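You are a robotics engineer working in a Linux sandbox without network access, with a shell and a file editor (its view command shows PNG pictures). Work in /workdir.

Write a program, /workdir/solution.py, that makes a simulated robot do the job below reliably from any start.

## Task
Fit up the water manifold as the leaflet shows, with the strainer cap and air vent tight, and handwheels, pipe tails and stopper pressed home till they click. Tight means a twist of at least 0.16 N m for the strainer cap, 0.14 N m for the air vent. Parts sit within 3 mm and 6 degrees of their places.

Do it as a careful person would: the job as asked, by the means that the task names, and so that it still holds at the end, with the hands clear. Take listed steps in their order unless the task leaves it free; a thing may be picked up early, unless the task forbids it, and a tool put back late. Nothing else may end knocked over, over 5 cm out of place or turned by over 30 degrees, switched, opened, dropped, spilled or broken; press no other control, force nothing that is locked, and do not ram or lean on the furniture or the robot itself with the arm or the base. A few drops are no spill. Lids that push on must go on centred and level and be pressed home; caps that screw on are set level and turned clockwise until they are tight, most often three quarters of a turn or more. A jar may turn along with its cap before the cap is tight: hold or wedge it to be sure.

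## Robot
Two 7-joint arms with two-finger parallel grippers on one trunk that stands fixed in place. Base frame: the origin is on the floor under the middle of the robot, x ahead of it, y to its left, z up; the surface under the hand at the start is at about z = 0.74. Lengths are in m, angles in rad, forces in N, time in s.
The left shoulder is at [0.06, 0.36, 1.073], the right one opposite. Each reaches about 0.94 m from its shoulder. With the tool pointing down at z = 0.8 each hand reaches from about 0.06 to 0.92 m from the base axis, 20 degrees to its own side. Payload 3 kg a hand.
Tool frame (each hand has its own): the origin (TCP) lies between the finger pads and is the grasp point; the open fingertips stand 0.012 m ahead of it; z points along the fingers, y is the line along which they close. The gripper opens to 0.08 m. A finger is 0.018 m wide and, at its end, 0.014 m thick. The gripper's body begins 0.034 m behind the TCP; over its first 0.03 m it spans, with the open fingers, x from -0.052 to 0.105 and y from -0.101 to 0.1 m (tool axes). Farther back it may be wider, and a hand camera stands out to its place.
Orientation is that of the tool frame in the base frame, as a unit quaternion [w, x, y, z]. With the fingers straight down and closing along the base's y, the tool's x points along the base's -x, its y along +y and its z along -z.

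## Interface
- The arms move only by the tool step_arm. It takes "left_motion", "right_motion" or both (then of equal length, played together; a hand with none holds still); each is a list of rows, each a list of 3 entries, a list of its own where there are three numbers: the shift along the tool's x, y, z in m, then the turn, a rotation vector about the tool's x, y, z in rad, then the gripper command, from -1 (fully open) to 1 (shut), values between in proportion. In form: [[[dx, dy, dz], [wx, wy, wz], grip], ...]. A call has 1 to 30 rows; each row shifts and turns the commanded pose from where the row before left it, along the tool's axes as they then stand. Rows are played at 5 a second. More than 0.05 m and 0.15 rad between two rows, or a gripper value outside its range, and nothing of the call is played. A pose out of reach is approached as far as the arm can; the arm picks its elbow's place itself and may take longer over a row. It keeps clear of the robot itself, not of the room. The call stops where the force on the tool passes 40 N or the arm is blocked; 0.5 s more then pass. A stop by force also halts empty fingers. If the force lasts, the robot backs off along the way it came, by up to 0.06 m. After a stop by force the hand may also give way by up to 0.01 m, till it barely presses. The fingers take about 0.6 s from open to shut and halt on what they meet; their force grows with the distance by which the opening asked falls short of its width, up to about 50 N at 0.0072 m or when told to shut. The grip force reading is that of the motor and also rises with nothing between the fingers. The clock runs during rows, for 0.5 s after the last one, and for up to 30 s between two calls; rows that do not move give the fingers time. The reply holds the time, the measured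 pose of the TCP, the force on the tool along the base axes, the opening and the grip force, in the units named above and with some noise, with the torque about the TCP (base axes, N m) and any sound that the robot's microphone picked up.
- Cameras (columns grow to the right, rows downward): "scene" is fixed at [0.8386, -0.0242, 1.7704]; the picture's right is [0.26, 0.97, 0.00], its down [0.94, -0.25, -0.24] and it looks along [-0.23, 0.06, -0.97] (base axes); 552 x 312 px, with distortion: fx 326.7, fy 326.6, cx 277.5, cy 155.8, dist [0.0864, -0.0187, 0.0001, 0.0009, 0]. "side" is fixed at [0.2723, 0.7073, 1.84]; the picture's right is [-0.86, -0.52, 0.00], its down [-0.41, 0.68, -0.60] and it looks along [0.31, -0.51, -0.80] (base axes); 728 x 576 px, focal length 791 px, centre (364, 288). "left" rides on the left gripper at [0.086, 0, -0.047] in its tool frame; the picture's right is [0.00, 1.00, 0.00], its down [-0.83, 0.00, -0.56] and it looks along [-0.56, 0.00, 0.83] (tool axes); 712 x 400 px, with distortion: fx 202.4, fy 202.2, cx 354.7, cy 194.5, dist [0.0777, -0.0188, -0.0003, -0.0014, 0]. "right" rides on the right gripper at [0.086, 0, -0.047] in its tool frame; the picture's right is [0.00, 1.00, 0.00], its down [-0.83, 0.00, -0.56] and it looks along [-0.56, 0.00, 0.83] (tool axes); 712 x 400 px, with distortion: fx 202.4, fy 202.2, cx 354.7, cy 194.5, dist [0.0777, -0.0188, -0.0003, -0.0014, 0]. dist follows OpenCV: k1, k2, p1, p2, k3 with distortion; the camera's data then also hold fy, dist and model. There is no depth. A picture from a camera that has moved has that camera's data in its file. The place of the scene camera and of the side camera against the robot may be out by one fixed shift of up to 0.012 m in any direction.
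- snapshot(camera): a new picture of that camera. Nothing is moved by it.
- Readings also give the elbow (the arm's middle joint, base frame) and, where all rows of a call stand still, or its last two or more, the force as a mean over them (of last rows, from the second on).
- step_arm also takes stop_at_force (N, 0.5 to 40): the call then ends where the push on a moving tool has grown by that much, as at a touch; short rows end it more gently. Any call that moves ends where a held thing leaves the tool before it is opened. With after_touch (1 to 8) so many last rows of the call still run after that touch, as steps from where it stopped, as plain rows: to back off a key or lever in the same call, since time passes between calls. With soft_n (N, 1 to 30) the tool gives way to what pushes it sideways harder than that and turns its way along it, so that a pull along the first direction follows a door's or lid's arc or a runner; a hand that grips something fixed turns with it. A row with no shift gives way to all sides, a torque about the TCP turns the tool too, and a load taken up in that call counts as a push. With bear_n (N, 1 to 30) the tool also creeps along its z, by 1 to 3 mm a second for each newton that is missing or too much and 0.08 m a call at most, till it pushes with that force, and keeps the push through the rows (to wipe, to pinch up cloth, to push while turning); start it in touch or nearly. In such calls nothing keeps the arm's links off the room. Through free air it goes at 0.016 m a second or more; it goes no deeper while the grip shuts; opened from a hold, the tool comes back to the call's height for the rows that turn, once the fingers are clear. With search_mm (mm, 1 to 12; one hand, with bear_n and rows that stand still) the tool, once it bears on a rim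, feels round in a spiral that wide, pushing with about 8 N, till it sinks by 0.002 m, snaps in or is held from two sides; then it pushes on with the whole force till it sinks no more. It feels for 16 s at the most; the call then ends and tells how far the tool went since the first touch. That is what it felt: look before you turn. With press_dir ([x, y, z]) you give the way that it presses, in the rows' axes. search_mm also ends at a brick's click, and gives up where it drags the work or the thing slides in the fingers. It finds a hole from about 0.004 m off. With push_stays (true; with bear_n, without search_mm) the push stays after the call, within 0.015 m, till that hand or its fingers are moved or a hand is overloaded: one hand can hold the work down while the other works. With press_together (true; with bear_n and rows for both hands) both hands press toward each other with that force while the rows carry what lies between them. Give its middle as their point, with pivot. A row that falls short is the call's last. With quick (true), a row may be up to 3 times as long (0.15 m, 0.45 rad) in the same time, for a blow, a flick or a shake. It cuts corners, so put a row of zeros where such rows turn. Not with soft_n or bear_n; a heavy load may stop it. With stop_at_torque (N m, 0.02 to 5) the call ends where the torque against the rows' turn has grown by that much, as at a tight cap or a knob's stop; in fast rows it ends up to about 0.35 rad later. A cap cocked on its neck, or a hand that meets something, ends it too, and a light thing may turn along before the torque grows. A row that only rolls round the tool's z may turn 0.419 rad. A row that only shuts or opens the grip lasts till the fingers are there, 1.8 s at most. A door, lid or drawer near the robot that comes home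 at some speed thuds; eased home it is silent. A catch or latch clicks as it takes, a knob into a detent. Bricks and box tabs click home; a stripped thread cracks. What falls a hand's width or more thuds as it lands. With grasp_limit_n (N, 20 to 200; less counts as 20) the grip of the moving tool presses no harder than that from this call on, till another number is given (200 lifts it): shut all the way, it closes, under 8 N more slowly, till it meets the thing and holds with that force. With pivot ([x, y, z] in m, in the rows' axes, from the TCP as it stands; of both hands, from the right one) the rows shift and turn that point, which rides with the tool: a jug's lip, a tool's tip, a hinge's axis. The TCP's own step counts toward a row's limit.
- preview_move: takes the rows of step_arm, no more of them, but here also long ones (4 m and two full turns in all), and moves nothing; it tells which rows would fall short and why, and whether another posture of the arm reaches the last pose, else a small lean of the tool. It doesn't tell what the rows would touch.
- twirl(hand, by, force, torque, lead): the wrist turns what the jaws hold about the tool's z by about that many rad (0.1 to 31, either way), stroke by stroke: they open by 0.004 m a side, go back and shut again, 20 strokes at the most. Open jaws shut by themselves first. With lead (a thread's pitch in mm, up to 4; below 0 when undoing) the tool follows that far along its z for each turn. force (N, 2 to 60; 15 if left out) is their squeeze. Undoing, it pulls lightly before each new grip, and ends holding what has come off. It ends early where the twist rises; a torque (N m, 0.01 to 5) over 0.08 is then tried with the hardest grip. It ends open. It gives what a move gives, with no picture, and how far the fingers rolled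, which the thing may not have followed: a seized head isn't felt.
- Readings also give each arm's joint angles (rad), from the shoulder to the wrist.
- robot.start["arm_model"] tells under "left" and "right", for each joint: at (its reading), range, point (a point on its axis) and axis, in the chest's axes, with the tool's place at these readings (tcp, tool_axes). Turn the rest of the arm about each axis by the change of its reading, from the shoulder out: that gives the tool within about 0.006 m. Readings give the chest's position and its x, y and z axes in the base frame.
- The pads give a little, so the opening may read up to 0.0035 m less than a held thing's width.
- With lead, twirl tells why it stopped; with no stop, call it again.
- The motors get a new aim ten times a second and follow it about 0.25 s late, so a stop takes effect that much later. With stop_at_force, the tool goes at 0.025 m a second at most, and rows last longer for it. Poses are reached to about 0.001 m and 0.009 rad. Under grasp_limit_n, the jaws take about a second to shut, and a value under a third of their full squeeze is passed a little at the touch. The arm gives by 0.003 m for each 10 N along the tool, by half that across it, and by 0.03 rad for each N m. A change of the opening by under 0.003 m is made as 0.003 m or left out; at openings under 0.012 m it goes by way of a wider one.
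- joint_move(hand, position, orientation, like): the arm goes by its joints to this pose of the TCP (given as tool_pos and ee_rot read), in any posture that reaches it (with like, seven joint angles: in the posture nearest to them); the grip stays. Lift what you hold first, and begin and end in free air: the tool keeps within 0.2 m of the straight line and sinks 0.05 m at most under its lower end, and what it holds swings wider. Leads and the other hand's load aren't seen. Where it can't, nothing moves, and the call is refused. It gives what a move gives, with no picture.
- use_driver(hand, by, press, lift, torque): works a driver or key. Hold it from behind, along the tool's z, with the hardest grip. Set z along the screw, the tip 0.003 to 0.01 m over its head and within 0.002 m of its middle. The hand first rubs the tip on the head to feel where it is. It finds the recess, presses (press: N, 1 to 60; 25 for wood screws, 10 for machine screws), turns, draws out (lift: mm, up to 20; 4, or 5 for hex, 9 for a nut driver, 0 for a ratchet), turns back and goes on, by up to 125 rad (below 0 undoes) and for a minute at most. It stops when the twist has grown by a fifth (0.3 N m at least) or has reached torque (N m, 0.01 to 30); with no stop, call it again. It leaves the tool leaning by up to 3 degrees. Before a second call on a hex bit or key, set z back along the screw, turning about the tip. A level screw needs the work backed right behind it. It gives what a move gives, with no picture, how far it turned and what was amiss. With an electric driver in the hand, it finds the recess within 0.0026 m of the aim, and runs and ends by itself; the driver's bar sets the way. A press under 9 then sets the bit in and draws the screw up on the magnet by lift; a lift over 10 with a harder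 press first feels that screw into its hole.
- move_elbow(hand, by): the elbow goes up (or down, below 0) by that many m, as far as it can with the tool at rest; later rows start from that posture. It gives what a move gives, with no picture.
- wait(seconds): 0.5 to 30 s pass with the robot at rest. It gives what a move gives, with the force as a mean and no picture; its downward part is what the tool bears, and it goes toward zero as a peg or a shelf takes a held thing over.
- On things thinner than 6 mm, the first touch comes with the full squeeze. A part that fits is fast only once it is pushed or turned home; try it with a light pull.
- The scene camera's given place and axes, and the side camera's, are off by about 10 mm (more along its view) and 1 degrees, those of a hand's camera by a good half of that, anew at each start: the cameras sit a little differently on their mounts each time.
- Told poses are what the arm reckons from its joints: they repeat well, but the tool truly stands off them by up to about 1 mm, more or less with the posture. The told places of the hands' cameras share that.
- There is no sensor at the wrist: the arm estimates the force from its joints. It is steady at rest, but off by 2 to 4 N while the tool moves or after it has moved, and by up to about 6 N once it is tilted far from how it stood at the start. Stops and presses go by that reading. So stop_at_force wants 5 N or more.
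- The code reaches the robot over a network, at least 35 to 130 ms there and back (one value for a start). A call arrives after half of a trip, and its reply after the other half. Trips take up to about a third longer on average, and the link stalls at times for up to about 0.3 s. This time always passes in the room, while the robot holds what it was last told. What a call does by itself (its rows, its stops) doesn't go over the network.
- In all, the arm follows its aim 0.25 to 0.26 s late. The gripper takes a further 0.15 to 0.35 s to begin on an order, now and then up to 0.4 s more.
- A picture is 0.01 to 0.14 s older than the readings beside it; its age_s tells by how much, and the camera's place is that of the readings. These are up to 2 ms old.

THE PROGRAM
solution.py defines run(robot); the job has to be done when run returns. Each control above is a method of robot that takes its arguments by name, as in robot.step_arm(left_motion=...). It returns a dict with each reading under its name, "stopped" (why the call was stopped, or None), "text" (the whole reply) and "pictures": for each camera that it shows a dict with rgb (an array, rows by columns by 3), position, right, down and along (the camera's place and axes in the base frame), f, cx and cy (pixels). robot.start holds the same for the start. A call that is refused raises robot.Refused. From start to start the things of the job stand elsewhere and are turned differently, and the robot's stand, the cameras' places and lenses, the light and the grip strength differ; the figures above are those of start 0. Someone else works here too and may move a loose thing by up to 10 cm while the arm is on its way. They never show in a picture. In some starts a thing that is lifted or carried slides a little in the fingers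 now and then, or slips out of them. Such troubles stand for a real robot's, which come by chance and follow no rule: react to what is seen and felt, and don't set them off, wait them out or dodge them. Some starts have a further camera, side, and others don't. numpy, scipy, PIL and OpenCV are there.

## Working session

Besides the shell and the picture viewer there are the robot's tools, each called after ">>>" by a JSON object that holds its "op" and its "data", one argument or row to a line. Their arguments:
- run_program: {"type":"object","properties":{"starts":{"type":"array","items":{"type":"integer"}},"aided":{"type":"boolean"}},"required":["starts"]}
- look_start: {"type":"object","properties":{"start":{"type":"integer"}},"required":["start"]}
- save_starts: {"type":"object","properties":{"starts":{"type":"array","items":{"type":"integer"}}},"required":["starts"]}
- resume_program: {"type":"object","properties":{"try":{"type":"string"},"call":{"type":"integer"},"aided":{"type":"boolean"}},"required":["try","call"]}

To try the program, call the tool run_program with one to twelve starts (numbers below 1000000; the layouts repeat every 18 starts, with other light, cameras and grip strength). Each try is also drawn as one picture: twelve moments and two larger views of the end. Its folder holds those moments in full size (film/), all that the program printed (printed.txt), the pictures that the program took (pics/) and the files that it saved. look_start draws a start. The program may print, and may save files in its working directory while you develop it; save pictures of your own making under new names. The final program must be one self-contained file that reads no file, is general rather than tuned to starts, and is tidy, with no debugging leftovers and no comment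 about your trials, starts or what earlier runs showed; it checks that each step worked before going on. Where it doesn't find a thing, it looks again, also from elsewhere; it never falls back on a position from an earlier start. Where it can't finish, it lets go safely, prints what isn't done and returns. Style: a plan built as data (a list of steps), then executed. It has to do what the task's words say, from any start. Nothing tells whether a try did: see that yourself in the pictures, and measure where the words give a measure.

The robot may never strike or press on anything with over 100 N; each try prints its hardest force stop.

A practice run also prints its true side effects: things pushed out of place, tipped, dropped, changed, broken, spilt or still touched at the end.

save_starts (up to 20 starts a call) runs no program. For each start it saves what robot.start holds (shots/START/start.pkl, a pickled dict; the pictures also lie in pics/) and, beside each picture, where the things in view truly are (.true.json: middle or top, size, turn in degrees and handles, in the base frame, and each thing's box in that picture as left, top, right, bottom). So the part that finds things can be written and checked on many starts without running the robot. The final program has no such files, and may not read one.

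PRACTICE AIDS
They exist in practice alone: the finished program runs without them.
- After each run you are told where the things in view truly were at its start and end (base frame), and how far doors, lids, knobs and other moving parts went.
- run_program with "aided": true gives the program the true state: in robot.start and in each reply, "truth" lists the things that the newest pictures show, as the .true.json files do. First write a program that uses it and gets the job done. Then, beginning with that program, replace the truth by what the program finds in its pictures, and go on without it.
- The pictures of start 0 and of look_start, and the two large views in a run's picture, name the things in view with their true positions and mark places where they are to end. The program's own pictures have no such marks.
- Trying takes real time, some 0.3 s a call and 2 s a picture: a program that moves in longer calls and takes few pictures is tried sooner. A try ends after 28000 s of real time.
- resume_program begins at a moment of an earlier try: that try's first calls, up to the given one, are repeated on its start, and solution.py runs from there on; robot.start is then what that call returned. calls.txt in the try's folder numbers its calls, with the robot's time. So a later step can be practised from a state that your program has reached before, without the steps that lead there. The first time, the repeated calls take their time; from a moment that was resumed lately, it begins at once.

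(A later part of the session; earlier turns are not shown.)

```bash
cd /workdir; ls; cat build.sh; wc -l src/*.py; diff -r src tmp/src_045 && echo same
```

```text
build.sh
dev
pics
runs
shots
solution.py
src
start0
tmp
cd /workdir; cat src/*.py > solution.py; [ "$1" = final ] || cat dev/hooks.py >> solution.py; python -c "import ast;ast.parse(open('solution.py').read())" && wc -l solution.py
    60 src/a_geom.py
   259 src/b_view.py
   223 src/c_shapes.py
   294 src/d_things.py
   166 src/e_scene.py
   217 src/f_arm.py
   771 src/g_job.py
  1990 total
same
```

```bash
cd /workdir; cat src/f_arm.py
```

```text
# ---------------------------------------------------------------- the arms

UPPER_ARM, FOREARM, FOREARM_KINK, WRIST_OFFSET, HAND_LENGTH = 0.3266, 0.3928, 0.2117, 0.088, 0.207
FULL_STRETCH = 0.716
ROLL_RANGE = (-3.57, 2.0)
HAND = [((-0.021, -0.103, -0.105), (0.021, 0.103, -0.034)), ((-0.054, -0.02, -0.085), (0, 0.02, -0.042)),
        ((0, -0.018, -0.1), (0.112, 0.018, -0.044)), ((-0.047, -0.047, -0.3), (0.047, 0.047, -0.1)),
        ((-0.08, -0.08, -0.155), (0, 0.08, -0.105))]


def hand_boxes(opening):
    return np.array(finger_boxes(opening) + HAND)


def box_points(boxes, spacing=1.0):
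    return np.vstack([grid(*(np.linspace(a, b, 2 + int((b - a) / spacing)) for a, b in zip(*box))).reshape(-1, 3) for box in boxes])


def gap(boxes, points):
    """The least distance from the points to the boxes; below zero if one lies inside."""
    near = points[np.all((points > boxes[:, 0].min(0) - 0.03) & (points < boxes[:, 1].max(0) + 0.03), axis=1)]
    return np.maximum(boxes[:, :1] - near, near - boxes[:, 1:]).max(2).min(initial=0.03)


def angle_between(first, second):
    return float(np.linalg.norm(turn_vector(first.axes.T @ second.axes)))


def straight(start, end, stride=0.03):
    """Poses, a row apart, on the straight line to a pose that is turned little from the start."""
    spin = turn_vector(start.axes.T @ end.axes)
    count = 1 + int(max(np.linalg.norm(end.place - start.place) / stride, np.linalg.norm(spin) / 0.145))
    return [Pose(start.place + share * (end.place - start.place), start.axes @ turn(share * spin)) for share in np.arange(1, count + 1) / count]


def joined(poses):
    """The poses after the first, with further ones wherever two lie more than a row apart."""
    return [pose for start, end in zip(poses, poses[1:]) for pose in straight(start, end, 0.048)]


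def too_straight(line, bend):
    """Whether the wrist is so straight that it might flip over; only a stretched arm may come close to that."""
    return bend < np.interp(np.linalg.norm(line), (0.68, 0.705), (0.4, 0.2))


class Arm:
    """One arm. Tool poses are kept in the frame of its own camera's reports."""

    def __init__(self, rig, hand):
        self.rig, self.hand, self.side = rig, hand, SIDE[hand]
        start = rig.reply
        self.shoulder = np.array(start["chest position"]) + start["arm_model"][hand]["point"][0]
        self.first_posture = list(self.reading("joint angles"))
        self.camera = Camera()
        self.offset = np.zeros(3)
        self.grip = 1 - self.opening / 0.04
        self.held = self.hold = self.width = None

    def reading(self, name):
        return self.rig.reply[f"{self.hand}_{name}"]

    @property
    def opening(self):
        return min(0.08, max(0.0, float(self.reading("opening"))))

    @property
    def pose(self):
        w, x, y, z = self.reading("ee_rot")
        return Pose(np.array(self.reading("tool_pos")) + self.offset, Rotation.from_quat([x, y, z, w]).as_matrix())

    @property
    def downward(self):
        """Straight down, in the tool's axes."""
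        return (-UP @ self.pose.axes).tolist()

    def posture(self, place, way):
        """With the elbow up and the fingers along way: shoulder to wrist, the wrist's bend, and the tool's x at no roll."""
        hub = place - HAND_LENGTH * way
        forearm = unit(hub - self.shoulder)
        for _ in range(4):
            back = unit(way * (forearm @ way) - forearm)
            line = hub + WRIST_OFFSET * back - self.shoulder
            stretch = math.sqrt(line @ line)
            dip = math.acos(min(1, (stretch ** 2 + FOREARM ** 2 - UPPER_ARM ** 2) / (2 * stretch * FOREARM))) + FOREARM_KINK
            forearm = math.cos(dip) * line / stretch - math.sin(dip) * unit(UP - line * line[2] / stretch ** 2)
        return line, math.acos(np.clip(forearm @ way, -1, 1)), back

    def roll(self, pose, back=None, near=sum(ROLL_RANGE) / 2):
        back = self.posture(pose.place, pose.axis)[2] if back is None else back
        angle = self.side * math.atan2(back @ pose.axes[:, 1], back @ pose.axes[:, 0])
        return (angle - near + math.pi) % (2 * math.pi) - math.pi + near

    def strain(self, pose):
        """0 for a pose that the arm takes with ease, more near its limits, infinite beyond them."""
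        line, bend, back = self.posture(pose.place, pose.axis)
        stretch, roll = np.linalg.norm(line), self.roll(pose, back)
        spare = min(roll - ROLL_RANGE[0], ROLL_RANGE[1] - roll)
        if not 0.3 < stretch < FULL_STRETCH or spare < 0 or bend > 2.5 or too_straight(line, bend):
            return math.inf
        return (max(0, stretch - 0.675) / 0.025) ** 2 + max(0, 0.7 - spare) + 5 * max(0, 0.2 - spare) + 5 * max(0, 0.6 - bend)

    def wrist_clears(self, pose, obstacles):
        over = obstacles - (self.shoulder + self.posture(pose.place, pose.axis)[0])
        return not np.any((over[:, 2] > -0.075) & (np.hypot(over[:, 0], over[:, 1]) < 0.14))

    def eased(self, pose):
        """The nearest pose at which the wrist is not straight and the arm not overstretched."""
        while too_straight(*self.posture(pose.place, pose.axis)[:2]) and pose.axis[2] > -0.999:
            pose = Pose(pose.place, turn(0.02 * unit(np.cross(UP, pose.axis))) @ pose.axes)
        line = self.posture(pose.place, pose.axis)[0]
        return pose.shifted(-unit(line) * max(0.0, np.linalg.norm(line) - FULL_STRETCH))

    def path(self, start, end, stride=0.04):
        """Poses from start to end, a row apart, along which the last joint turns evenly and stays in its range."""
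        rolls = self.roll(start, near=self.reading("joint angles")[6]), self.roll(end)
        swing = np.cross(start.axis, end.axis)
        swing = unit(swing) * math.atan2(np.linalg.norm(swing), start.axis @ end.axis)
        count = 1 + int(max(np.linalg.norm(end.place - start.place) / stride, abs(rolls[1] - rolls[0]) / 0.11, np.linalg.norm(swing) / 0.11))
        poses = []
        for share in np.arange(1, count) / count:
            pose = self.eased(Pose(start.place + share * (end.place - start.place), turn(share * swing) @ start.axes))
            back = self.posture(pose.place, pose.axis)[2]
            poses.append(Pose(pose.place, frame(pose.axis, turn(-self.side * pose.axis * np.interp(share, (0, 1), rolls)) @ back)))
        return joined([start] + poses + [end])

    def mend_posture(self):
        """Raises the elbow; if shoulder or wrist has flipped over, it goes by the joints to an upright pose high above the table."""
        angles = self.reading("joint angles")
        if abs(angles[0]) < 2 and abs(angles[4]) < 2.3 and angles[5] > 0:
            self.rig.call("move_elbow", hand=self.hand, by=0.3)
            return
        for _ in range(12):
            if self.pose.place[2] < 0.94:
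                self.shift(0.04 * UP)
        above = self.eased(Pose(self.pose.place * [1, 1, 0] + 1.1 * UP, tool_axes(0))).place
        self.rig.call("joint_move", hand=self.hand, position=above.tolist(), orientation=[0, 0, 1, 0], like=self.first_posture)

    def step(self, rows, **options):
        reply = self.rig.call("step_arm", **{f"{self.hand}_motion": [[list(map(float, shift)), list(map(float, spin)), self.grip]
                                                                     for shift, spin in rows]}, **options)
        self.check_grip()
        return reply

    def check_grip(self):
        if self.held and self.opening < self.width - 8 * MM:
            part, self.held = self.held, None
            part.pose = None
            raise Trouble(f"the {part.name} is no longer between the fingers")

    def play(self, poses, **options):
        """Goes through the poses; tells why it stopped short, or None."""
        rows = [((b.place - a.place) @ a.axes, turn_vector(a.axes.T @ b.axes)) for a, b in zip([self.pose] + poses, poses)]
        rows.append((np.zeros(3), np.zeros(3)))
        for first in range(0, len(rows), 30):
            stopped = self.step(rows[first:first + 30], **options)["stopped"]
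            if stopped:
                return stopped
        return None

    def line(self, end, stride=0.03, **options):
        return self.play(straight(self.pose, end, stride), **options)

    def shift(self, by, **options):
        return self.line(self.pose.shifted(by), **options)

    def rest(self, rows=2, **options):
        return self.step([(np.zeros(3), np.zeros(3))] * rows, **options)

    def open(self, width):
        self.held = None
        self.grip = float(np.clip(1 - width / 0.04, -1, 1))
        self.rest(1)

    def lift_off(self, height):
        """Raises the open fingers from a part; if a pad clings to it, rocks the pad free instead of lifting the part."""
        aim = self.pose.shifted(height * UP)
        for rock in (0.1, 0.14, 0.14):
            if not self.shift(min(height, 0.01) * UP, stride=0.0025, stop_at_force=10):
                break
            self.step([(np.zeros(3), (0, way * rock, 0)) for way in (1, 1, 0, -1, -1, 0)])
        self.line(aim)

    def shut(self, width):
        """Shuts the fingers; tells whether they met something of about this width."""
        self.grip = 1.0
        self.rest(1)
        return -4.5 * MM < self.opening - width < 2.5 * MM

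    def twirl(self, by, torque):
        """Screws what is between the fingers in by this angle, and ends open; tells why it stopped short, or None."""
        stopped = self.rig.call("twirl", hand=self.hand, by=by, force=20, torque=torque, lead=1.5)["stopped"]
        self.grip = 1 - self.opening / 0.04
        return stopped

    def look(self):
        view = View(self.rig.robot.snapshot(camera=self.hand)["pictures"][self.hand], self.camera, self.opening)
        self.offset = view.tool_place - self.reading("tool_pos")
        return view


class Rig:
    """The robot, its latest readings, and whether something has clicked home and not popped out since."""

    def __init__(self, robot):
        self.robot, self.reply, self.clicked = robot, robot.start, False

    def call(self, control, **arguments):
        try:
            self.reply = getattr(self.robot, control)(**arguments)
        except self.robot.Refused as refusal:
            raise Trouble(f"{control} was refused: {refusal}") from None
        heard = " ".join(line for line in self.reply["text"].splitlines() if line.startswith("heard"))
        for sound in re.findall("snap|click|pop", heard):
            self.clicked = sound != "pop"
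        return self.reply
```

```bash
cd /workdir; sed -n 1,400p src/g_job.py
```

```text
# ---------------------------------------------------------------- the plan

@dataclass(frozen=True)
class Step:
    """Fit a part to a seat, whose mouth is given in the manifold's axes.

    means: "lower", "screw" or "press". entered, home: how far its foot lies under the mouth
    once it has found the seat, and at the end. twist: what counts as tight.
    """
    part: str
    mouth: np.ndarray
    means: str
    entered: float
    home: float
    twist: float = 0.0


def leaflet_plan():
    """The leaflet's pictures in their order; within a picture the order of the steps is free."""
    colours = ("blue", "green", "yellow", "black")
    plugs = [f"{colour} pipe tail" for colour in colours[:3]] + ["stopper"]
    return [
        [Step("strainer", POT, "lower", 40 * MM, 40 * MM)],
        [Step("strainer cap", POT, "screw", 3 * MM, 8 * MM, twist=0.16), Step("air vent", STUD, "screw", 4 * MM, 10 * MM, twist=0.14)],
        [Step(f"{colour} handwheel", spindle, "press", 9 * MM, 10.5 * MM) for colour, spindle in zip(colours, SPINDLES)],
        [Step(plugs[k], OUTLETS[k], "press", 19 * MM, 20.5 * MM) for k in (0, 1, 3, 2)],
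    ]


# Where the left hand looks from (x, y, z, yaw, pitch); the right hand mirrors them.
SURVEY = [(0.55, 0.42, 0.95, 0, -30), (0.70, 0.42, 0.95, 0, -5), (0.68, 0.32, 0.95, 70, -20), (0.68, 0.22, 0.95, -80, -15),
          (0.68, 0.06, 0.95, 0, 0), (0.55, 0.10, 0.95, -40, -25), (0.55, 0.20, 0.93, 60, 10)]
SECOND_SURVEY = [(0.50, 0.30, 0.95, -70, -20), (0.78, 0.40, 0.96, -20, 0), (0.72, 0.45, 0.95, 90, -10), (0.72, 0.15, 0.96, -140, -10),
                 (0.60, 0.0, 0.95, 30, -15)]
PARK = (0.63, 0.50, 1.02, 0, 0)
HOVER = 0.06
SLIDE = 0.016
ROLL = 0.014
YAWS = range(0, 360, 10)
EASY = 4
SEATED = 3.5 * MM
OVER_SPINDLES = TABLE + SPINDLES[0][2] + 14 * MM
SETBACKS = 14


# ---------------------------------------------------------------- choosing grips

@dataclass
class Grip:
    cost: float
    arm: Arm
    tool: Pose
    width: float
    opening: float


def cheapest(options):
    return min((option for option in options if option.cost < math.inf), key=lambda option: option.cost, default=None)


def pinch(shape, hold):
    """The width at which the pads meet a part that sits so in the tool, or None if they would meet it badly."""
    if abs(hold.axis[1]) > 0.9:
        return shape.length
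    heights = np.arange(0.5 * MM, shape.length, MM)
    local = hold @ (heights[:, None] * UP)
    radii = shape.radii(heights)[(abs(local[:, 0]) < 9 * MM) & (local[:, 2] > -8 * MM) & (local[:, 2] < 11 * MM)]
    if np.sum(radii > radii.max(initial=0) - 0.6 * MM) < 6:
        return None
    return 2 * radii.max() if gap(hand_boxes(2 * radii.max() + 2 * MM), hold @ shape.skin - 1.2 * MM * UP) > -0.6 * MM else None


def standing_heights(part):
    """Where along it a part that stands on either end is gripped."""
    return part.shape.grip + np.array([0, 3]) * MM if upright(part.pose) else part.shape.give + np.array([-6.5, -3.5, 6]) * MM


def tilt_of(axis):
    return math.degrees(math.acos(np.clip(axis[2], -1, 1)))


def heading(axis):
    return math.degrees(math.atan2(axis[1], axis[0]))


class Planner:
    """Works out where the tools can go, given what is known about the table."""

    def __init__(self, scene, arms):
        self.scene, self.arms = scene, arms

    def headroom(self, tool, opening):
        corners = tool @ box_points(hand_boxes(opening))
        return np.min(corners[:, 2] - self.scene.ground(corners, 4 * MM))

    @staticmethod
    def grip(arm, tool, width, obstacles):
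        """The arm's grip of this width at this pose, with the opening that suits the room there; it costs more the harder it is."""
        strain = arm.strain(tool) + arm.strain(tool.shifted(HOVER * UP)) / 4
        strain += 0.1 * angle_between(arm.pose, tool) + 0.3 * np.linalg.norm(arm.pose.place - tool.place)
        best = Grip(math.inf, arm, tool, width, width)
        if strain == math.inf or not arm.wrist_clears(tool, obstacles):
            return best
        local = tool.inverse() @ obstacles
        for spare in (8 * MM, 5 * MM, 3 * MM):
            opening = min(0.08, width + 2 * spare)
            clear = min(gap(hand_boxes(opening), local), gap(hand_boxes(width), local))
            if clear > MM:
                best = cheapest([best, Grip(strain + 2 * MM / min(clear, spare) + MM / clear, arm, tool, width, opening)])
            if clear > 8 * MM:
                break
        return best

    def grips(self, part, heights, pitches, yaws=YAWS, shallow=0.0, obstacles=None):
        """Grips whose fingers close across the part at these heights."""
        obstacles = self.scene.obstacles(part) if obstacles is None else obstacles
        obstacles = obstacles[np.linalg.norm(obstacles - part.middle(), axis=1) < 0.38]
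        for height, pitch in itertools.product(heights, pitches):
            point, width = part.pose @ (UP * height), None
            for yaw in yaws:
                axes = tool_axes(yaw, pitch)
                if not lying(part.pose):
                    axes = turn(np.cross(UP, part.pose.axis * np.sign(part.pose.axis[2]))) @ axes
                back = max(shallow, (1.5 * MM - self.headroom(Pose(point, axes), 2 * part.shape.radius + 0.01)) / -axes[2, 2])
                tool = Pose(point - back * axes[:, 2], axes)
                if width is None or back > shallow:
                    width = pinch(part.shape, tool.inverse() @ part.pose)
                for arm in self.arms if width and back < 9 * MM else ():
                    grip = self.grip(arm, tool, width, obstacles)
                    if grip.cost < math.inf:
                        yield replace(grip, cost=grip.cost + abs(pitch) / 20 + back / (6 * MM))

    def placing(self, arm, part, hold, width, target):
        """The best grip for putting the part, held so, at the upright target."""
        obstacles = self.scene.obstacles(part)
        obstacles = obstacles[np.linalg.norm(obstacles - target.place, axis=1) < 0.38]
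        tools = [target @ Pose(np.zeros(3), turn(UP * angle)) @ hold.inverse() for angle in np.radians(YAWS)]
        return cheapest(self.grip(arm, tool, width, obstacles) for tool in tools if self.headroom(tool, width + 0.01) > 0.5 * MM)

    def seat(self, step):
        return standing(self.scene.manifold @ (step.mouth - UP * step.home))

    def fitting_grip(self, part, step):
        """A grip with which one arm can take the standing part and fit it, too."""
        best = {}
        for pitch in (0,) if step.means == "screw" else (0, 10, 20, 30):
            for grip in self.grips(part, [part.shape.grip], [pitch]):
                best[grip.arm, pitch] = min(best.get((grip.arm, pitch), grip), grip, key=lambda each: each.cost)
        options = []
        for grip in best.values():
            placing = self.placing(grip.arm, part, grip.tool.inverse() @ part.pose, grip.width, self.seat(step))
            if placing:
                options.append(replace(grip, cost=grip.cost + placing.cost))
        return cheapest(options)

    def fitting_cost(self, arm, part, step):
        """How well this arm could fit the part if it stood within easy reach."""
        costs = [math.inf]
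        for pitch in (0,) if step.means == "screw" else (0, 10, 20, 30):
            hold = Pose(UP * part.shape.grip, tool_axes(0, pitch)).inverse()
            placing = self.placing(arm, part, hold, 2 * part.shape.radius, self.seat(step))
            costs += [placing.cost + pitch / 20] if placing else []
        return min(costs)

    def giving_grip(self, part):
        """A grip near the foot that leaves the top to the other hand."""
        if not lying(part.pose):
            return cheapest(self.grips(part, [part.shape.give - 3.5 * MM], [0]))
        yaw, pitch = heading(part.pose.axis), 90 - tilt_of(part.pose.axis)
        return cheapest(self.grips(part, [part.shape.give, part.shape.give - 4 * MM], [pitch, pitch + 10, pitch + 20], [yaw]))

    def plain_grip(self, part, obstacles=None):
        """A grip that will move the part: steep and deep if that is easy, else leaning further, or with the fingertips only."""
        shape, yaw, options = part.shape, heading(part.pose.axis), []
        for pitches, shallow in ((0, 10, 20), 0), ((-50, -40, -30, -20, -10, 30, 40, 50), 0), (range(-50, 51, 5), 7 * MM):
            if lying(part.pose):
                options += self.grips(part, np.linspace(4 * MM, shape.length - 4 * MM, 7), pitches, [yaw, yaw + 180], shallow, obstacles)
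                ends = self.grips(part, [shape.length / 2] if shape.length < 0.065 else [], pitches, [yaw + 90, yaw - 90], shallow, obstacles)
                options += [replace(grip, cost=grip.cost + 2) for grip in ends]
            else:
                options += self.grips(part, standing_heights(part), pitches, YAWS, shallow, obstacles)
            if any(grip.cost < EASY for grip in options):
                break
        return cheapest(options)

    def skew_grips(self, part, obstacles):
        """Grips that stand askew over a lying part, which swings into line as the fingers shut and must strike nothing."""
        for height, skew in itertools.product(np.linspace(0.25, 0.75, 4) * part.shape.length, np.radians((20, -20, 35, -35))):
            point = part.pose @ (UP * height)
            swung = replace(part, pose=Pose(point, turn(UP * skew)) @ part.pose.shifted(-point))
            if swung.room(obstacles) < 2 * MM:
                continue
            yaw = heading(swung.pose.axis)
            for grip in self.grips(swung, [height], range(-40, 51, 10), [yaw, yaw + 180], 2 * MM, obstacles):
                wide = self.grip(grip.arm, grip.tool, grip.width / math.cos(skew) + 0.02 * abs(math.tan(skew)), obstacles)
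                if gap(hand_boxes(wide.opening), grip.tool.inverse() @ part.pose @ part.shape.skin) > 1.5 * MM:
                    yield replace(grip, cost=grip.cost + wide.cost + 4 * abs(skew), opening=wide.opening)

    def far_grips(self, part, obstacles):
        """Grips with the arm stretched out to a standing part; so few poses will do there that they are tried in fine steps."""
        nearest = min((arm.shoulder - part.pose.place for arm in self.arms), key=np.linalg.norm)
        for shallow in (0, 3 * MM, 6 * MM):
            yield from self.grips(part, standing_heights(part), range(-46, -9, 2), heading(nearest) + np.arange(-30, 31, 2), shallow, obstacles)

    def any_grip(self, part):
        """A plain grip, else a skew or a far one; at a pinch the hand may dent the cloth."""
        for dent in (0.0, 0.03, 0.06):
            obstacles = self.scene.obstacles(part, dent)
            grip = self.plain_grip(part, obstacles)
            if lying(part.pose):
                grip = grip or cheapest(self.skew_grips(part, obstacles))
            elif not grip or grip.cost > EASY:
                grip = cheapest(filter(None, [grip, *self.far_grips(part, obstacles)]))
            if grip:
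                return grip
        return None

    def bearing(self, contact, stroke, obstacles):
        """The best way to set shut fingertips on this point and make the stroke: flat if there is room, else on their edge."""
        options = []
        for arm, yaw, pitch in itertools.product(self.arms, YAWS, (0, 10, 20)):
            tool = Pose(contact, tool_axes(yaw, pitch)) @ standing(np.array([-9 * np.sign(pitch), 0, -12]) * MM)
            start, end = (self.grip(arm, each, 0, obstacles) for each in (tool, tool.shifted(stroke)))
            options.append(replace(start, cost=start.cost + end.cost + pitch / 5))
        return cheapest(options)

    def drag(self, part):
        """How the fingertips can roll and slide a lying part toward a spot where it can be gripped.

        Gives their pose, their stroke and how far the part goes: as far as it rolls, that is half the stroke.
        """
        axis, obstacles = unit(part.pose.axis * [1, 1, 0]), self.scene.obstacles(part, 0.06)
        obstacles = obstacles[np.linalg.norm(obstacles - part.middle(), axis=1) < 0.38]
        for far, angle in itertools.product((0.028, 0.045, 0.065), np.radians((0, 180, 45, -45, 135, -135, 90, -90))):
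            by = far * turn(UP * angle) @ axis
            rise = self.scene.ground(part.spine() + by).max() - self.scene.ground(part.spine()).max()
            room = min(part.shifted(share * by).room(obstacles) for share in (0.5, 1))
            if rise > 0 or room < 0 or not self.plain_grip(part.shifted(by + rise * UP), obstacles):
                continue
            by *= ROLL / max(ROLL, far * abs(math.sin(angle)))
            across = by - axis * (axis @ by)
            for point in part.spine()[[6, 3, 8, 1, 10]]:
                if grip := self.bearing(point + UP * part.shape.radius - across / 2, by + across, obstacles):
                    return grip, by + across, by
        raise Trouble(f"the fingers cannot get at the {part.name}")

    def within_grasp(self, part):
        grip = part.pose and self.plain_grip(part)
        return grip and grip.cost < EASY

    def resting(self, arm, next_arm):
        """Where the held part is put down for the next arm: upright if the grip allows it, else in any way that it can rest."""
        part, obstacles = arm.held, self.scene.obstacles()
        spots, room = self.scene.free_spots()
        costs = 0.06 / np.minimum(room, 0.09) + np.linalg.norm(spots - arm.pose.place, axis=1)
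        for each in (arm, next_arm):
            far = np.linalg.norm((spots - each.shoulder)[:, :2], axis=1)
            costs += 20 * np.maximum(0, far - 0.73) + 20 * np.maximum(0, 0.56 - far)
        for tilt in (0, *(90 - math.degrees(rise) for rise in part.shape.lying), 90, 180):
            pitch = min(np.arange(-50, 70, 0.5), key=lambda each: abs(tilt_of(tool_axes(0, each) @ arm.hold.axis) - tilt) + abs(each) / 10)
            if abs(tilt_of(tool_axes(0, pitch) @ arm.hold.axis) - tilt) > 4:
                continue
            options = []
            for index, yaw in itertools.product(np.argsort(costs)[:120:8], YAWS[::2]):
                axes = tool_axes(yaw, pitch) @ arm.hold.axes
                spot, axis = spots[index], axes[:, 2]
                target = Pose((spot - axis * part.shape.length / 2) * [1, 1, 0] + UP * (spot[2] + part.shape.lowest(axis[2])), axes)
                tool = target @ arm.hold.inverse()
                drop = max(0.0, MM - self.headroom(tool, arm.width + 0.016))
                if drop < (6 * MM if lying(target) else MM) and arm.strain(tool) < math.inf:
                    grip = self.grip(arm, tool.shifted(drop * UP), arm.width, obstacles)
                    options.append((grip.cost + costs[index], grip, replace(part, pose=target)))
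            grips = []
            for cost, grip, placed in sorted(options, key=lambda option: option[0]):
                if cost < min((each.cost - 1 for each in grips), default=math.inf) and placed.room(obstacles) > 6 * MM:
                    then = self.giving_grip(placed) if tilt else cheapest(
                        each for each in self.grips(placed, [part.shape.grip], [0], YAWS[::3]) if each.arm is next_arm)
                    grips += [replace(grip, cost=cost + then.cost)] if then else []
            if grips:
                return cheapest(grips)
        raise Trouble(f"there is no room to put the {part.name} down")

    def handing(self, giver, taker):
        """Where the two tools meet to pass the held part: (cost, giver's tool, the taker's tool in the part's axes, opening)."""
        part, shape = giver.held, giver.held.shape
        giving = giver.hold.inverse() @ box_points(hand_boxes(giver.width), 4 * MM)
        takes = []
        for yaw in heading(giver.hold.inverse().axes[:, 1]) + np.arange(0, 360, 90):
            for height in max(shape.grip, shape.give + 0.02) + np.arange(0, 12, 1.5) * MM:
                take = Pose(UP * height, tool_axes(yaw))
                width = pinch(shape, take.inverse())
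                if width and min(gap(hand_boxes(width + extra), take.inverse() @ giving) for extra in (0, 0.008, 0.016)) > 2.5 * MM:
                    takes.append((take, width))
                    break
        obstacles, options = self.scene.obstacles(part), []
        for rise, angle in itertools.product(np.radians((0, 15, 30, 45, 60)), np.radians(range(0, 360, 30))):
            axes = along(UP, np.array([0, taker.side * math.cos(rise), math.sin(rise)])).axes @ turn(UP * angle)
            for (take, width), height in itertools.product(takes, (0.88, 0.92, 0.96, 1.0)):
                pose = Pose(np.array([0.53, 0, height]), axes)
                tools = (giver, pose @ giver.hold.inverse()), (taker, pose @ take)
                cost = sum(arm.strain(tool) + (1 + tool.axis[2]) ** 2 for arm, tool in tools) + 8 * (height - 0.88)
                options.append((cost, tools, take, width))
        for cost, tools, take, width in sorted(options, key=lambda option: option[0]):
            if cost < math.inf and all(gap(hand_boxes(0.06), each.inverse() @ obstacles) > 0.02 and self.headroom(each, 0.06) > 0.03
                                       for _, tool in tools for each in (tool, tool.shifted(-HOVER * tool.axis))):
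                return tools[0][1], take, width
        raise Trouble(f"there is no way to pass the {part.name} to the other hand")

    def route(self, arm, end, obstacles):
        """Poses that lead up, across as low as is clear, and down to the end."""
        start, boxes = arm.pose, hand_boxes(arm.opening)
        if arm.held:
            load = arm.hold @ arm.held.shape.skin
            boxes = np.vstack([boxes, [[load.min(0), load.max(0) + SLIDE * UP]]])
        corners = box_points(boxes)
        for height in np.arange(min(max(start.place[2], end.place[2]), 0.95), 1.2, 0.015):
            rising, sinking = ([arm.eased(each) for each in straight(pose, pose.shifted(UP * max(0.0, height - pose.place[2])))]
                               for pose in (start, end))
            first, last = rising[-1], sinking[-1]
            across = arm.path(first, last)
            if all(gap(boxes, pose.inverse() @ obstacles) > 0.014 and (pose @ corners)[:, 2].min() > BOARD_TOP + 0.014
                   and arm.wrist_clears(pose, obstacles) for pose in [first] + across + arm.path(first, last, 0.015)):
                return joined([start] + rising + across + sinking[-2::-1] + [end])
        raise Trouble(f"the {arm.hand} hand has no clear way to its next pose")


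# ---------------------------------------------------------------- doing the job

class Fitter:
    def __init__(self, robot):
        self.rig = Rig(robot)
        self.arms = [Arm(self.rig, hand) for hand in HANDS]
        self.scene = Scene(make_parts())
        self.planner = Planner(self.scene, self.arms)
        self.parts = {part.name: part for part in self.scene.parts}
        self.drawn = np.zeros(3)

    def other(self, arm):
        return self.arms[arm is self.arms[0]]

    # ---- moving

    @staticmethod
    def station(arm, x, y, z, yaw, pitch):
        return Pose(np.array([x, arm.side * y, z]), tool_axes(arm.side * yaw, pitch))

    def travel(self, arm, end):
        """Takes the tool to a pose in free air, over whatever is in between."""
        end, known = arm.eased(end), self.scene.leaflet is not None
        for _ in range(4):
            stopped = arm.play(self.planner.route(arm, end, self.scene.obstacles(arm.held)) if known else arm.path(arm.pose, end))
            if np.linalg.norm(arm.pose.place - end.place) < 6 * MM and angle_between(arm.pose, end) < 0.03:
                return
            if stopped and ("force" in stopped or "outside" in stopped):
                break
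            arm.mend_posture()
        raise Trouble(f"the {arm.hand} hand did not get to its pose ({stopped})")

    def park(self, arm):
        home = self.station(arm, *PARK)
        if np.linalg.norm(arm.pose.place - home.place) > 0.02:
            self.travel(arm, home)
            arm.mend_posture()

    def alone(self, arm):
        self.park(self.other(arm))

    # ---- looking

    def tour(self, stations):
        views = []
        for arm in self.arms:
            self.alone(arm)
            arm.open(0.08)
            for station in stations:
                self.travel(arm, self.station(arm, *station))
                views.append(arm.look())
        return views

    def start(self):
        views = self.tour(SURVEY)
        cameras = [arm.camera for arm in self.arms]
        balance(views, cameras)
        calibrate(views, cameras)
        self.survey(views)

    def survey(self, views=None):
        """Reads the whole table afresh, from further places too if something is missing."""
        views = views or self.tour(SURVEY)
        self.scene.read(views)
        if not all(part.pose for part in self.scene.parts):
            more = self.tour(SECOND_SURVEY)
            self.scene.read(more + views)

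    def circle_round(self, arm, point, count):
        """Pictures of a point from other sides."""
        views, obstacles = [], self.scene.obstacles(arm.held)
        facing = heading(-arm.pose.axes[:, 0])
```

```bash
cd /workdir; sed -n 401,780p src/g_job.py
```

```text
        for swing in (70, -70, 140, -140, 35, -35, 0):
            tools = [Pose(point + UP * height - level(math.radians(facing + swing)) * back, tool_axes(facing + swing, pitch))
                     for back, pitch in ((0, 0), (0.06, 10), (0.12, 25)) for height in (0.11, 0.15)]
            tool = next((tool for tool in tools if arm.strain(tool) < 2 and gap(hand_boxes(0.08), tool.inverse() @ obstacles) > 0.02), None)
            if tool and len(views) < count:
                self.travel(arm, tool)
                views.append(arm.look())
        return views

    def confirm(self, arm, part):
        """Measures the part from close by; tells whether it is still about where it was."""
        before = part.pose
        views = [arm.look()]
        if lying(before):
            views += self.circle_round(arm, part.middle(), 1)
        shifts = grid(np.arange(-24, 25, 3) * MM, np.arange(-24, 25, 3) * MM, [0.0]).reshape(-1, 3)
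        for more in (0, 2):
            views += self.circle_round(arm, part.middle(before), more)
            guesses = before, before.shifted(shifts[likeness(part, before, views, shifts).argmax()])
            pose = max((self.scene.settle(part, guess, views, (6, 3, 2)) for guess in guesses), key=lambda each: match(part, each, views))
            if match(part, pose, views) > 0.75:
                part.pose = pose
                break
        else:
            self.scene.find([part], views, np.linalg.norm((FLOOR_PLAN - before.place)[..., :2], axis=2) < 0.16)
        return part.pose and np.linalg.norm(part.middle() - part.middle(before)) < 6 * MM and part.pose.axis @ before.axis > 0.98

    @staticmethod
    def check_hold(arm, view):
        """Looks how a part that is held by its top now sits in the fingers; tells whether it has slid."""
        if arm.hold.axis[2] > -0.7:
            return False
        slid = slid_hold(arm.held, arm.hold, view)
        arm.hold = slid or arm.hold
        if arm.held.shape is TAIL:
            tool = Pose(view.tool_place, view.tool_axes)
            pose, spread = tool @ arm.hold, freedom((0.7, 0.5, 1), (0, 4, 0), tool.axes)
            arm.hold = tool.inverse() @ Pose(*refine([view], arm.held.probes, pose.place, pose.axes, spread, pivot=arm.hold.inverse().place))
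        return bool(slid)

    def measure_manifold(self, arm, view):
        """Takes the manifold's place from this view, or from further ones if it is not where it was; tells whether this view did."""
        known = self.scene.manifold
        view.screen(np.vstack([self.scene.obstacles()] + ([arm.pose @ arm.hold @ arm.held.shape.skin] if arm.held else [])))
        seen = Pose(*refine([view], manifold_probes, known.place, known.axes, freedom((4, 4, 0.5), (0.15, 0.15, 2)), (9, 5, 3, 2)))
        if manifold_fits(view, seen):
            self.scene.move_manifold(seen)
            return True
        view.screen(np.zeros((0, 3)))
        views = [view] + self.circle_round(arm, known.place + 0.1 * UP, 3)
        seen = find_manifold(views)
        for each in views:
            each.screen(seen @ known.inverse() @ self.scene.obstacles())
        if fit_score(views, manifold_probes, seen) < 0.4:
            raise Trouble("the manifold is not where it was")
        self.scene.move_manifold(seen)
        return False

    # ---- handling

    def take(self, grip, part):
        arm = grip.arm
        self.travel(arm, grip.tool.shifted(HOVER / 2 * UP))
        arm.open(grip.opening)
        stopped = arm.line(grip.tool, stop_at_force=9)
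        if stopped and np.linalg.norm(arm.pose.place - grip.tool.place) > 2.5 * MM:
            raise Trouble(f"the fingers met something on the way down to the {part.name}")
        if not arm.shut(grip.width):
            raise Trouble(f"the fingers shut at {arm.opening / MM:.0f} mm on the {part.name}")
        hold = arm.pose.inverse() @ part.pose
        if abs(hold.axis[1]) < 0.9:
            point = hold @ (UP * hold.inverse().place[2])
            axes = turn(np.cross(hold.axis, unit(hold.axis * [1, 0, 1]))) @ hold.axes
            hold = Pose(point * [1, 0, 1] - axes[:, 2] * hold.inverse().place[2], axes)
        part.unsure |= part.shape is TAIL and lying(part.pose)
        arm.held, arm.hold, arm.width, part.pose = part, hold, grip.width, None
        self.rig.clicked = False

    def drag(self, part):
        """Works a lying part out of a tight spot with the fingertips, and looks where it has gone."""
        grip, stroke, by = self.planner.drag(part)
        arm = grip.arm
        self.alone(arm)
        self.travel(arm, grip.tool.shifted(HOVER / 2 * UP))
        arm.open(0)
        arm.line(grip.tool, stop_at_force=6)
        arm.rest(4, bear_n=6, press_dir=arm.downward)
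        arm.shift(stroke, stride=0.002, bear_n=6, press_dir=arm.downward)
        arm.shift(5 * MM * UP, stride=0.001)
        arm.shift(HOVER * UP)
        arm.open(0.08)
        part.pose = part.pose.shifted(by)
        self.confirm(arm, part)

    def put_down(self, arm, next_arm):
        """Sets the held part on a free spot."""
        part = arm.held
        for _ in range(3):
            grip = self.planner.resting(arm, next_arm)
            self.travel(arm, grip.tool.shifted(UP * (SLIDE + 0.014)))
            before = arm.hold
            if not self.check_hold(arm, arm.look()) and angle_between(before, arm.hold) < 0.03:
                break
        arm.line(grip.tool.shifted(-0.01 * UP), stride=0.003, stop_at_force=5)
        part.pose = grip.tool @ arm.hold
        arm.open(grip.opening)
        arm.shift(HOVER * UP)

    @staticmethod
    def aligned(arm, target):
        """The tool pose, turned as little as may be from the present one, that brings the held part's foot and axis to the target's."""
        now = arm.pose @ arm.hold
        swing = np.cross(now.axis, target.axis)
        return Pose(target.place, turn(unit(swing) * math.asin(np.linalg.norm(swing))) @ now.axes) @ arm.hold.inverse()

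    def hand_over(self, giver):
        """Passes the held part to the other hand, which takes it by the top."""
        part, taker = giver.held, self.other(giver)
        tool, take, width = self.planner.handing(giver, taker)
        self.travel(giver, tool)
        taker.open(width + 0.016)
        meeting = giver.pose @ giver.hold @ take
        self.travel(taker, meeting.shifted(-0.14 * meeting.axis))
        taker.line(meeting.shifted(-0.03 * meeting.axis))
        if taker.line(meeting, stop_at_force=10) or not taker.shut(width):
            taker.open(width + 0.016)
            taker.shift(-0.14 * taker.pose.axis)
            raise Trouble(f"the {taker.hand} hand did not get hold of the {part.name}")
        taker.held, taker.hold, taker.width = part, take.inverse(), width
        giver.open(giver.width + 0.014)
        giver.shift(-0.1 * giver.pose.axis)
        self.park(giver)
        return taker

    def fetch(self, step):
        """Ends with the part upright in a hand that can fit it, and returns that arm.

        Returns None, with nothing touched, if a close look shows that the part is not as easy to get at as it seemed.
        """
        part, planner, fresh = self.parts[step.part], self.planner, False
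        seemed_easy = planner.within_grasp(part)
        for _ in range(14):
            if part.pose is None:
                raise Trouble(f"the {part.name} is no longer where it was")
            ready = planner.fitting_grip(part, step) if upright(part.pose) else planner.giving_grip(part)
            grip = ready or planner.any_grip(part)
            if not grip and lying(part.pose):
                self.drag(part)
                fresh = False
                continue
            if not grip:
                raise Trouble(f"the fingers cannot get at the {part.name}")
            arm = grip.arm
            self.alone(arm)
            if fresh is not arm:
                arm.open(0.08)
                self.travel(arm, grip.tool.shifted(HOVER * UP))
                fresh = self.confirm(arm, part) and arm
                if seemed_easy and part.pose and not planner.within_grasp(part):
                    return None
                seemed_easy = False
                continue
            axis, fresh = part.pose.axis, False
            fitter = min(self.arms, key=lambda each: planner.fitting_cost(each, part, step))
            self.take(grip, part)
            arm.shift(0.03 * UP)
            if ready and axis[2] > 0.95:
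                return arm
            if ready:
                self.put_down(self.hand_over(arm), fitter)
            else:
                self.put_down(arm, fitter if axis[2] > 0.9 else arm)
        raise Trouble(f"the {part.name} could not be brought into a hand")

    # ---- fitting

    def depth(self, arm, step):
        return (self.scene.manifold @ step.mouth - (arm.pose @ arm.hold).place)[2]

    def insert(self, arm, step):
        """Lowers the held part into its seat, feeling for it if it lands on the rim; returns the grip there."""
        part, measured = arm.held, False
        for _ in range(6):
            grip = self.planner.placing(arm, part, arm.hold, arm.width, self.planner.seat(step).shifted(2 * MM * UP))
            if not grip:
                raise Trouble(f"the hand has no room to fit the {part.name}")
            self.travel(arm, grip.tool.shifted(UP * (step.home + SLIDE + 0.012)))
            view = arm.look()
            self.check_hold(arm, view)
            measured = not measured and not self.measure_manifold(arm, view)
            if measured:
                continue
            tool = self.aligned(arm, standing(self.scene.manifold @ step.mouth))
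            if angle_between(tool, arm.pose) > 0.06 or np.linalg.norm((tool.place - arm.pose.place)[:2]) > 0.008:
                continue
            for height in (7 * MM, 2 * MM, -step.home - 7 * MM):
                if arm.line(tool.shifted(height * UP), stride=0.003, stop_at_force=6):
                    break
            if self.depth(arm, step) < min(step.entered / 2, step.entered - 1.5 * MM):
                arm.rest(bear_n=8, search_mm=3, press_dir=arm.downward)
                if step.entered > 0.01:
                    arm.shift(-UP * max(MM, step.home + 7 * MM - self.depth(arm, step)), stride=0.003, stop_at_force=6)
            if 0.65 * step.entered < self.depth(arm, step) < step.home + 4 * MM:
                return grip
            arm.shift(UP * (max(0.0, self.depth(arm, step)) + 0.016))
        raise Trouble(f"the {part.name} did not find its seat")

    def regrip(self, step):
        """Takes hold of a part that was left in its seat; returns the grip."""
        part = self.parts[step.part]
        grip = self.planner.fitting_grip(replace(part, pose=self.planner.seat(step)), step)
        if grip:
            self.alone(grip.arm)
            grip.arm.open(0.08)
            self.travel(grip.arm, grip.tool.shifted(0.05 * UP))
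            grip = self.see_in_seat(grip.arm, step) is not None and self.planner.fitting_grip(part, step)
        if not grip:
            raise Trouble(f"the {part.name} is nowhere to be seen")
        self.alone(grip.arm)
        self.take(grip, part)
        return grip

    def press_home(self, arm, step):
        """Presses harder and harder till the part clicks; if it never does, a light pull tells whether it is fast already."""
        for force, stride in (25, 0.002), (38, 0.002), (40, 0.005):
            aim = arm.pose.shifted(-UP * (0.028 + max(0.0, step.home - self.depth(arm, step))))
            if not arm.line(aim, stride, stop_at_force=force):
                arm.shift(arm.pose.place - aim.place)
            if self.rig.clicked:
                return
        if not arm.shift(8 * MM * UP, stride=0.0005, stop_at_force=8):
            if arm.held.unsure:
                arm.hold = arm.held.upended(arm.hold)
            raise Trouble(f"the {arm.held.name} did not click")
        arm.shift(-2 * MM * UP)

    def screw_tight(self, arm, step):
        """Catches the thread, then turns on, with the fingertips over the spindles, till the twist is well above what counts as tight."""
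        part, stopped = arm.held, None
        lift = OVER_SPINDLES + step.home - self.depth(arm, step) - arm.pose.place[2]
        part.pose, arm.held = arm.pose @ arm.hold, None
        if lift > 0:
            arm.twirl(2, 2 * step.twist)
            arm.lift_off(lift)
        for _ in range(3):
            stopped = stopped or arm.twirl(31, 2 * step.twist)
        if "torque" not in (stopped or ""):
            raise Trouble(f"the {part.name} did not come tight: {stopped}")

    def draw_near(self, step):
        """Slides the manifold a little toward an arm if neither can reach a screwed seat from straight above."""
        seat = self.scene.manifold @ step.mouth
        toward = min(((arm.shoulder - seat) * [1, 1, 0] for arm in self.arms), key=np.linalg.norm)
        if np.linalg.norm(toward) < 0.792:
            return
        by = unit(toward) * min(np.linalg.norm(toward) - 0.782, 0.04 - np.linalg.norm(self.drawn))
        options = []
        for outlet in OUTLETS:
            handle = Part("outlet", OUTLET, "brass", standing(self.scene.manifold @ (outlet - UP * OUTLET.length)))
            obstacles = self.scene.obstacles()
            obstacles = obstacles[np.linalg.norm((obstacles - handle.pose.place)[:, :2], axis=1) > OUTLET.radius + 1.5 * MM]
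            options += [replace(grip, cost=grip.cost + 5 * np.linalg.norm(outlet - step.mouth))
                        for grip in self.planner.grips(handle, [OUTLET.length], (0, 10, 20), obstacles=obstacles)]
        grip = cheapest(options)
        if not grip:
            raise Trouble("the manifold is out of reach")
        arm, handle = grip.arm, self.scene.manifold.inverse() @ grip.tool
        self.alone(arm)
        arm.open(grip.opening)
        self.travel(arm, grip.tool.shifted(0.04 * UP))
        if not self.measure_manifold(arm, arm.look()):
            self.travel(arm, (self.scene.manifold @ handle).shifted(0.04 * UP))
        if arm.line(self.scene.manifold @ handle, stop_at_force=9) or not arm.shut(grip.width):
            raise Trouble("the fingers did not get hold of the manifold")
        before = arm.pose.place
        arm.shift(by, stride=0.005, stop_at_force=30)
        self.drawn += arm.pose.place - before
        self.scene.move_manifold(self.scene.manifold.shifted(arm.pose.place - before))
        arm.open(grip.opening)
        arm.shift(HOVER * UP)
        self.measure_manifold(arm, arm.look())

    def see_in_seat(self, arm, step):
        """Looks for the part in its seat; tells how far it stands above its place, or None if it is not there."""
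        part, views = self.parts[step.part], [arm.look()]
        for more in (0, 2):
            views += self.circle_round(arm, self.planner.seat(step).place + UP * part.shape.length, more)
            self.measure_manifold(arm, views[-1])
            for view in views:
                view.screen(self.scene.obstacles(part))
            rise = rise_in_seat(part, self.planner.seat(step), step.home, views)
            if rise is not None and abs(rise) < 0.7 * SEATED:
                break
        part.pose = None if rise is None else self.planner.seat(step).shifted(rise * UP)
        return rise

    def fit(self, step):
        """Does one step and sees that it worked, unless it turns out to be better left till later."""
        part = self.parts[step.part]
        if step.means == "screw":
            self.draw_near(step)
        if part.pose is None:
            grip = self.regrip(step)
        elif arm := self.fetch(step):
            grip = self.insert(arm, step)
        else:
            return
        arm = grip.arm
        if step.means == "press":
            self.press_home(arm, step)
        elif step.means == "screw":
            self.screw_tight(arm, step)
        arm.open(grip.opening)
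        part.pose = self.planner.seat(step)
        arm.lift_off(0.05)
        arm.open(0.08)
        rise = self.see_in_seat(arm, step)
        if rise is None or rise > SEATED:
            raise Trouble(f"the {part.name} is not seen at its place")
        part.pose, part.fitted = self.planner.seat(step), True

    def work_through(self, steps):
        """Does these steps, the easy ones first; after a setback it reads the table afresh and tries again."""
        setbacks, upset = 0, False
        while steps := [step for step in steps if not self.parts[step.part].fitted]:
            try:
                if upset:
                    self.let_go()
                    self.survey()
                    upset = False
                self.fit(next((step for step in steps if self.planner.within_grasp(self.parts[step.part])), steps[setbacks % len(steps)]))
            except Trouble as trouble:
                setbacks, upset = setbacks + 1, True
                if setbacks > SETBACKS:
                    raise
                print(f"Setback: {trouble}; trying again.")

    def let_go(self):
        """Puts down what the hands hold, and lifts them clear."""
        for arm in self.arms:
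            if arm.held:
                try:
                    arm.shift(0.03 * UP)
                    self.alone(arm)
                    self.put_down(arm, arm)
                except Trouble:
                    if arm.held:
                        arm.shift(UP * (TABLE - arm.pose.place[2]), stop_at_force=6)
            if arm.pose.place[2] < 0.9:
                arm.open(arm.opening + 0.008)
                arm.lift_off(0.05)

    def stand_back(self):
        self.let_go()
        for arm in self.arms:
            self.park(arm)


def run(robot):
    fitter, plan = Fitter(robot), leaflet_plan()
    try:
        try:
            fitter.start()
            for steps in plan:
                fitter.work_through(steps)
        finally:
            fitter.stand_back()
    except Trouble as trouble:
        print(f"Stopping: {trouble}.")
    missing = [part.name for part in fitter.scene.parts if not part.fitted]
    print("Not fitted: " + ", ".join(missing) + "." if missing else "The manifold is fitted up.")
```

```bash
cd /workdir; cat dev/lg.sh; ls runs | tail -30; W=260 bash dev/lg.sh 046 269 "" 400 | sed -n 1,5p; grep -n "" runs/046_start269/calls.txt | sed -n 145,175p | cut -c1-260
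```

```text
# usage: lg.sh run start [from-pattern] [lines]
f=$(ls -d /workdir/runs/$(printf %03d $1)_start$2)/log.txt
sed -n "/${3:-.}/,\$p" $f | grep -v "{} .*\['stops so far[^']*'\]$" | sed "s/'stops so far[^']*',\? \?//" | uniq | sed -e 's/step_arm //; s/stop_at_force/saf/; s/ \+/ /g; s/stopped in row/row/; s/ (left hand)//; s/ (right hand)//; s/measure_manifold/mm/; s/ off \[.*//; s/ z\[0. 0. 1.\]//; s/| vs truth/T/' | cut -c1-${W:-170} | head -${4:-60}
039_start209
040_start137
041_start137
042_start137
043_start155
044_start155
045_start234
045_start235
045_start236
045_start237
045_start238
045_start239
045_start240
045_start241
045_start242
045_start243
045_start244
045_start245
046_start246
046_start247
046_start248
046_start249
046_start250
046_start251
046_start264
046_start265
046_start266
046_start267
046_start268
046_start269
145:145 353.7 s step_arm
146:146 355.1 s step_arm
147:147 356.3 s step_arm
148:148 360.2 s step_arm
149:149 360.3 s snapshot
150:150 363.4 s step_arm
151:151 364.6 s step_arm
152:152 365.9 s step_arm
153:153 373.9 s twirl
154:154 375.5 s step_arm
155:155 377.8 s step_arm
156:156 379.6 s step_arm
157:157 381.4 s step_arm
158:158 383.2 s step_arm
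159:159 384.9 s step_arm
160:160 385.9 s step_arm
161:161 451.7 s twirl
162:162 516.7 s twirl
163:163 518.0 s step_arm
164:164 519.8 s step_arm
165:165 521.0 s step_arm
166:166 522.2 s step_arm
167:167 522.3 s snapshot
168:168 526.2 s step_arm
169:169 526.2 s snapshot
170:170 532.2 s step_arm
171:171 532.3 s snapshot
172:172 539.0 s step_arm
173:173 541.1 s step_arm
174:174 541.1 s snapshot
175:175 550.8 s step_armls: cannot access '/workdir/runs/038_start269': No such file or directory
sed: can't read /log.txt: No such file or directory
```

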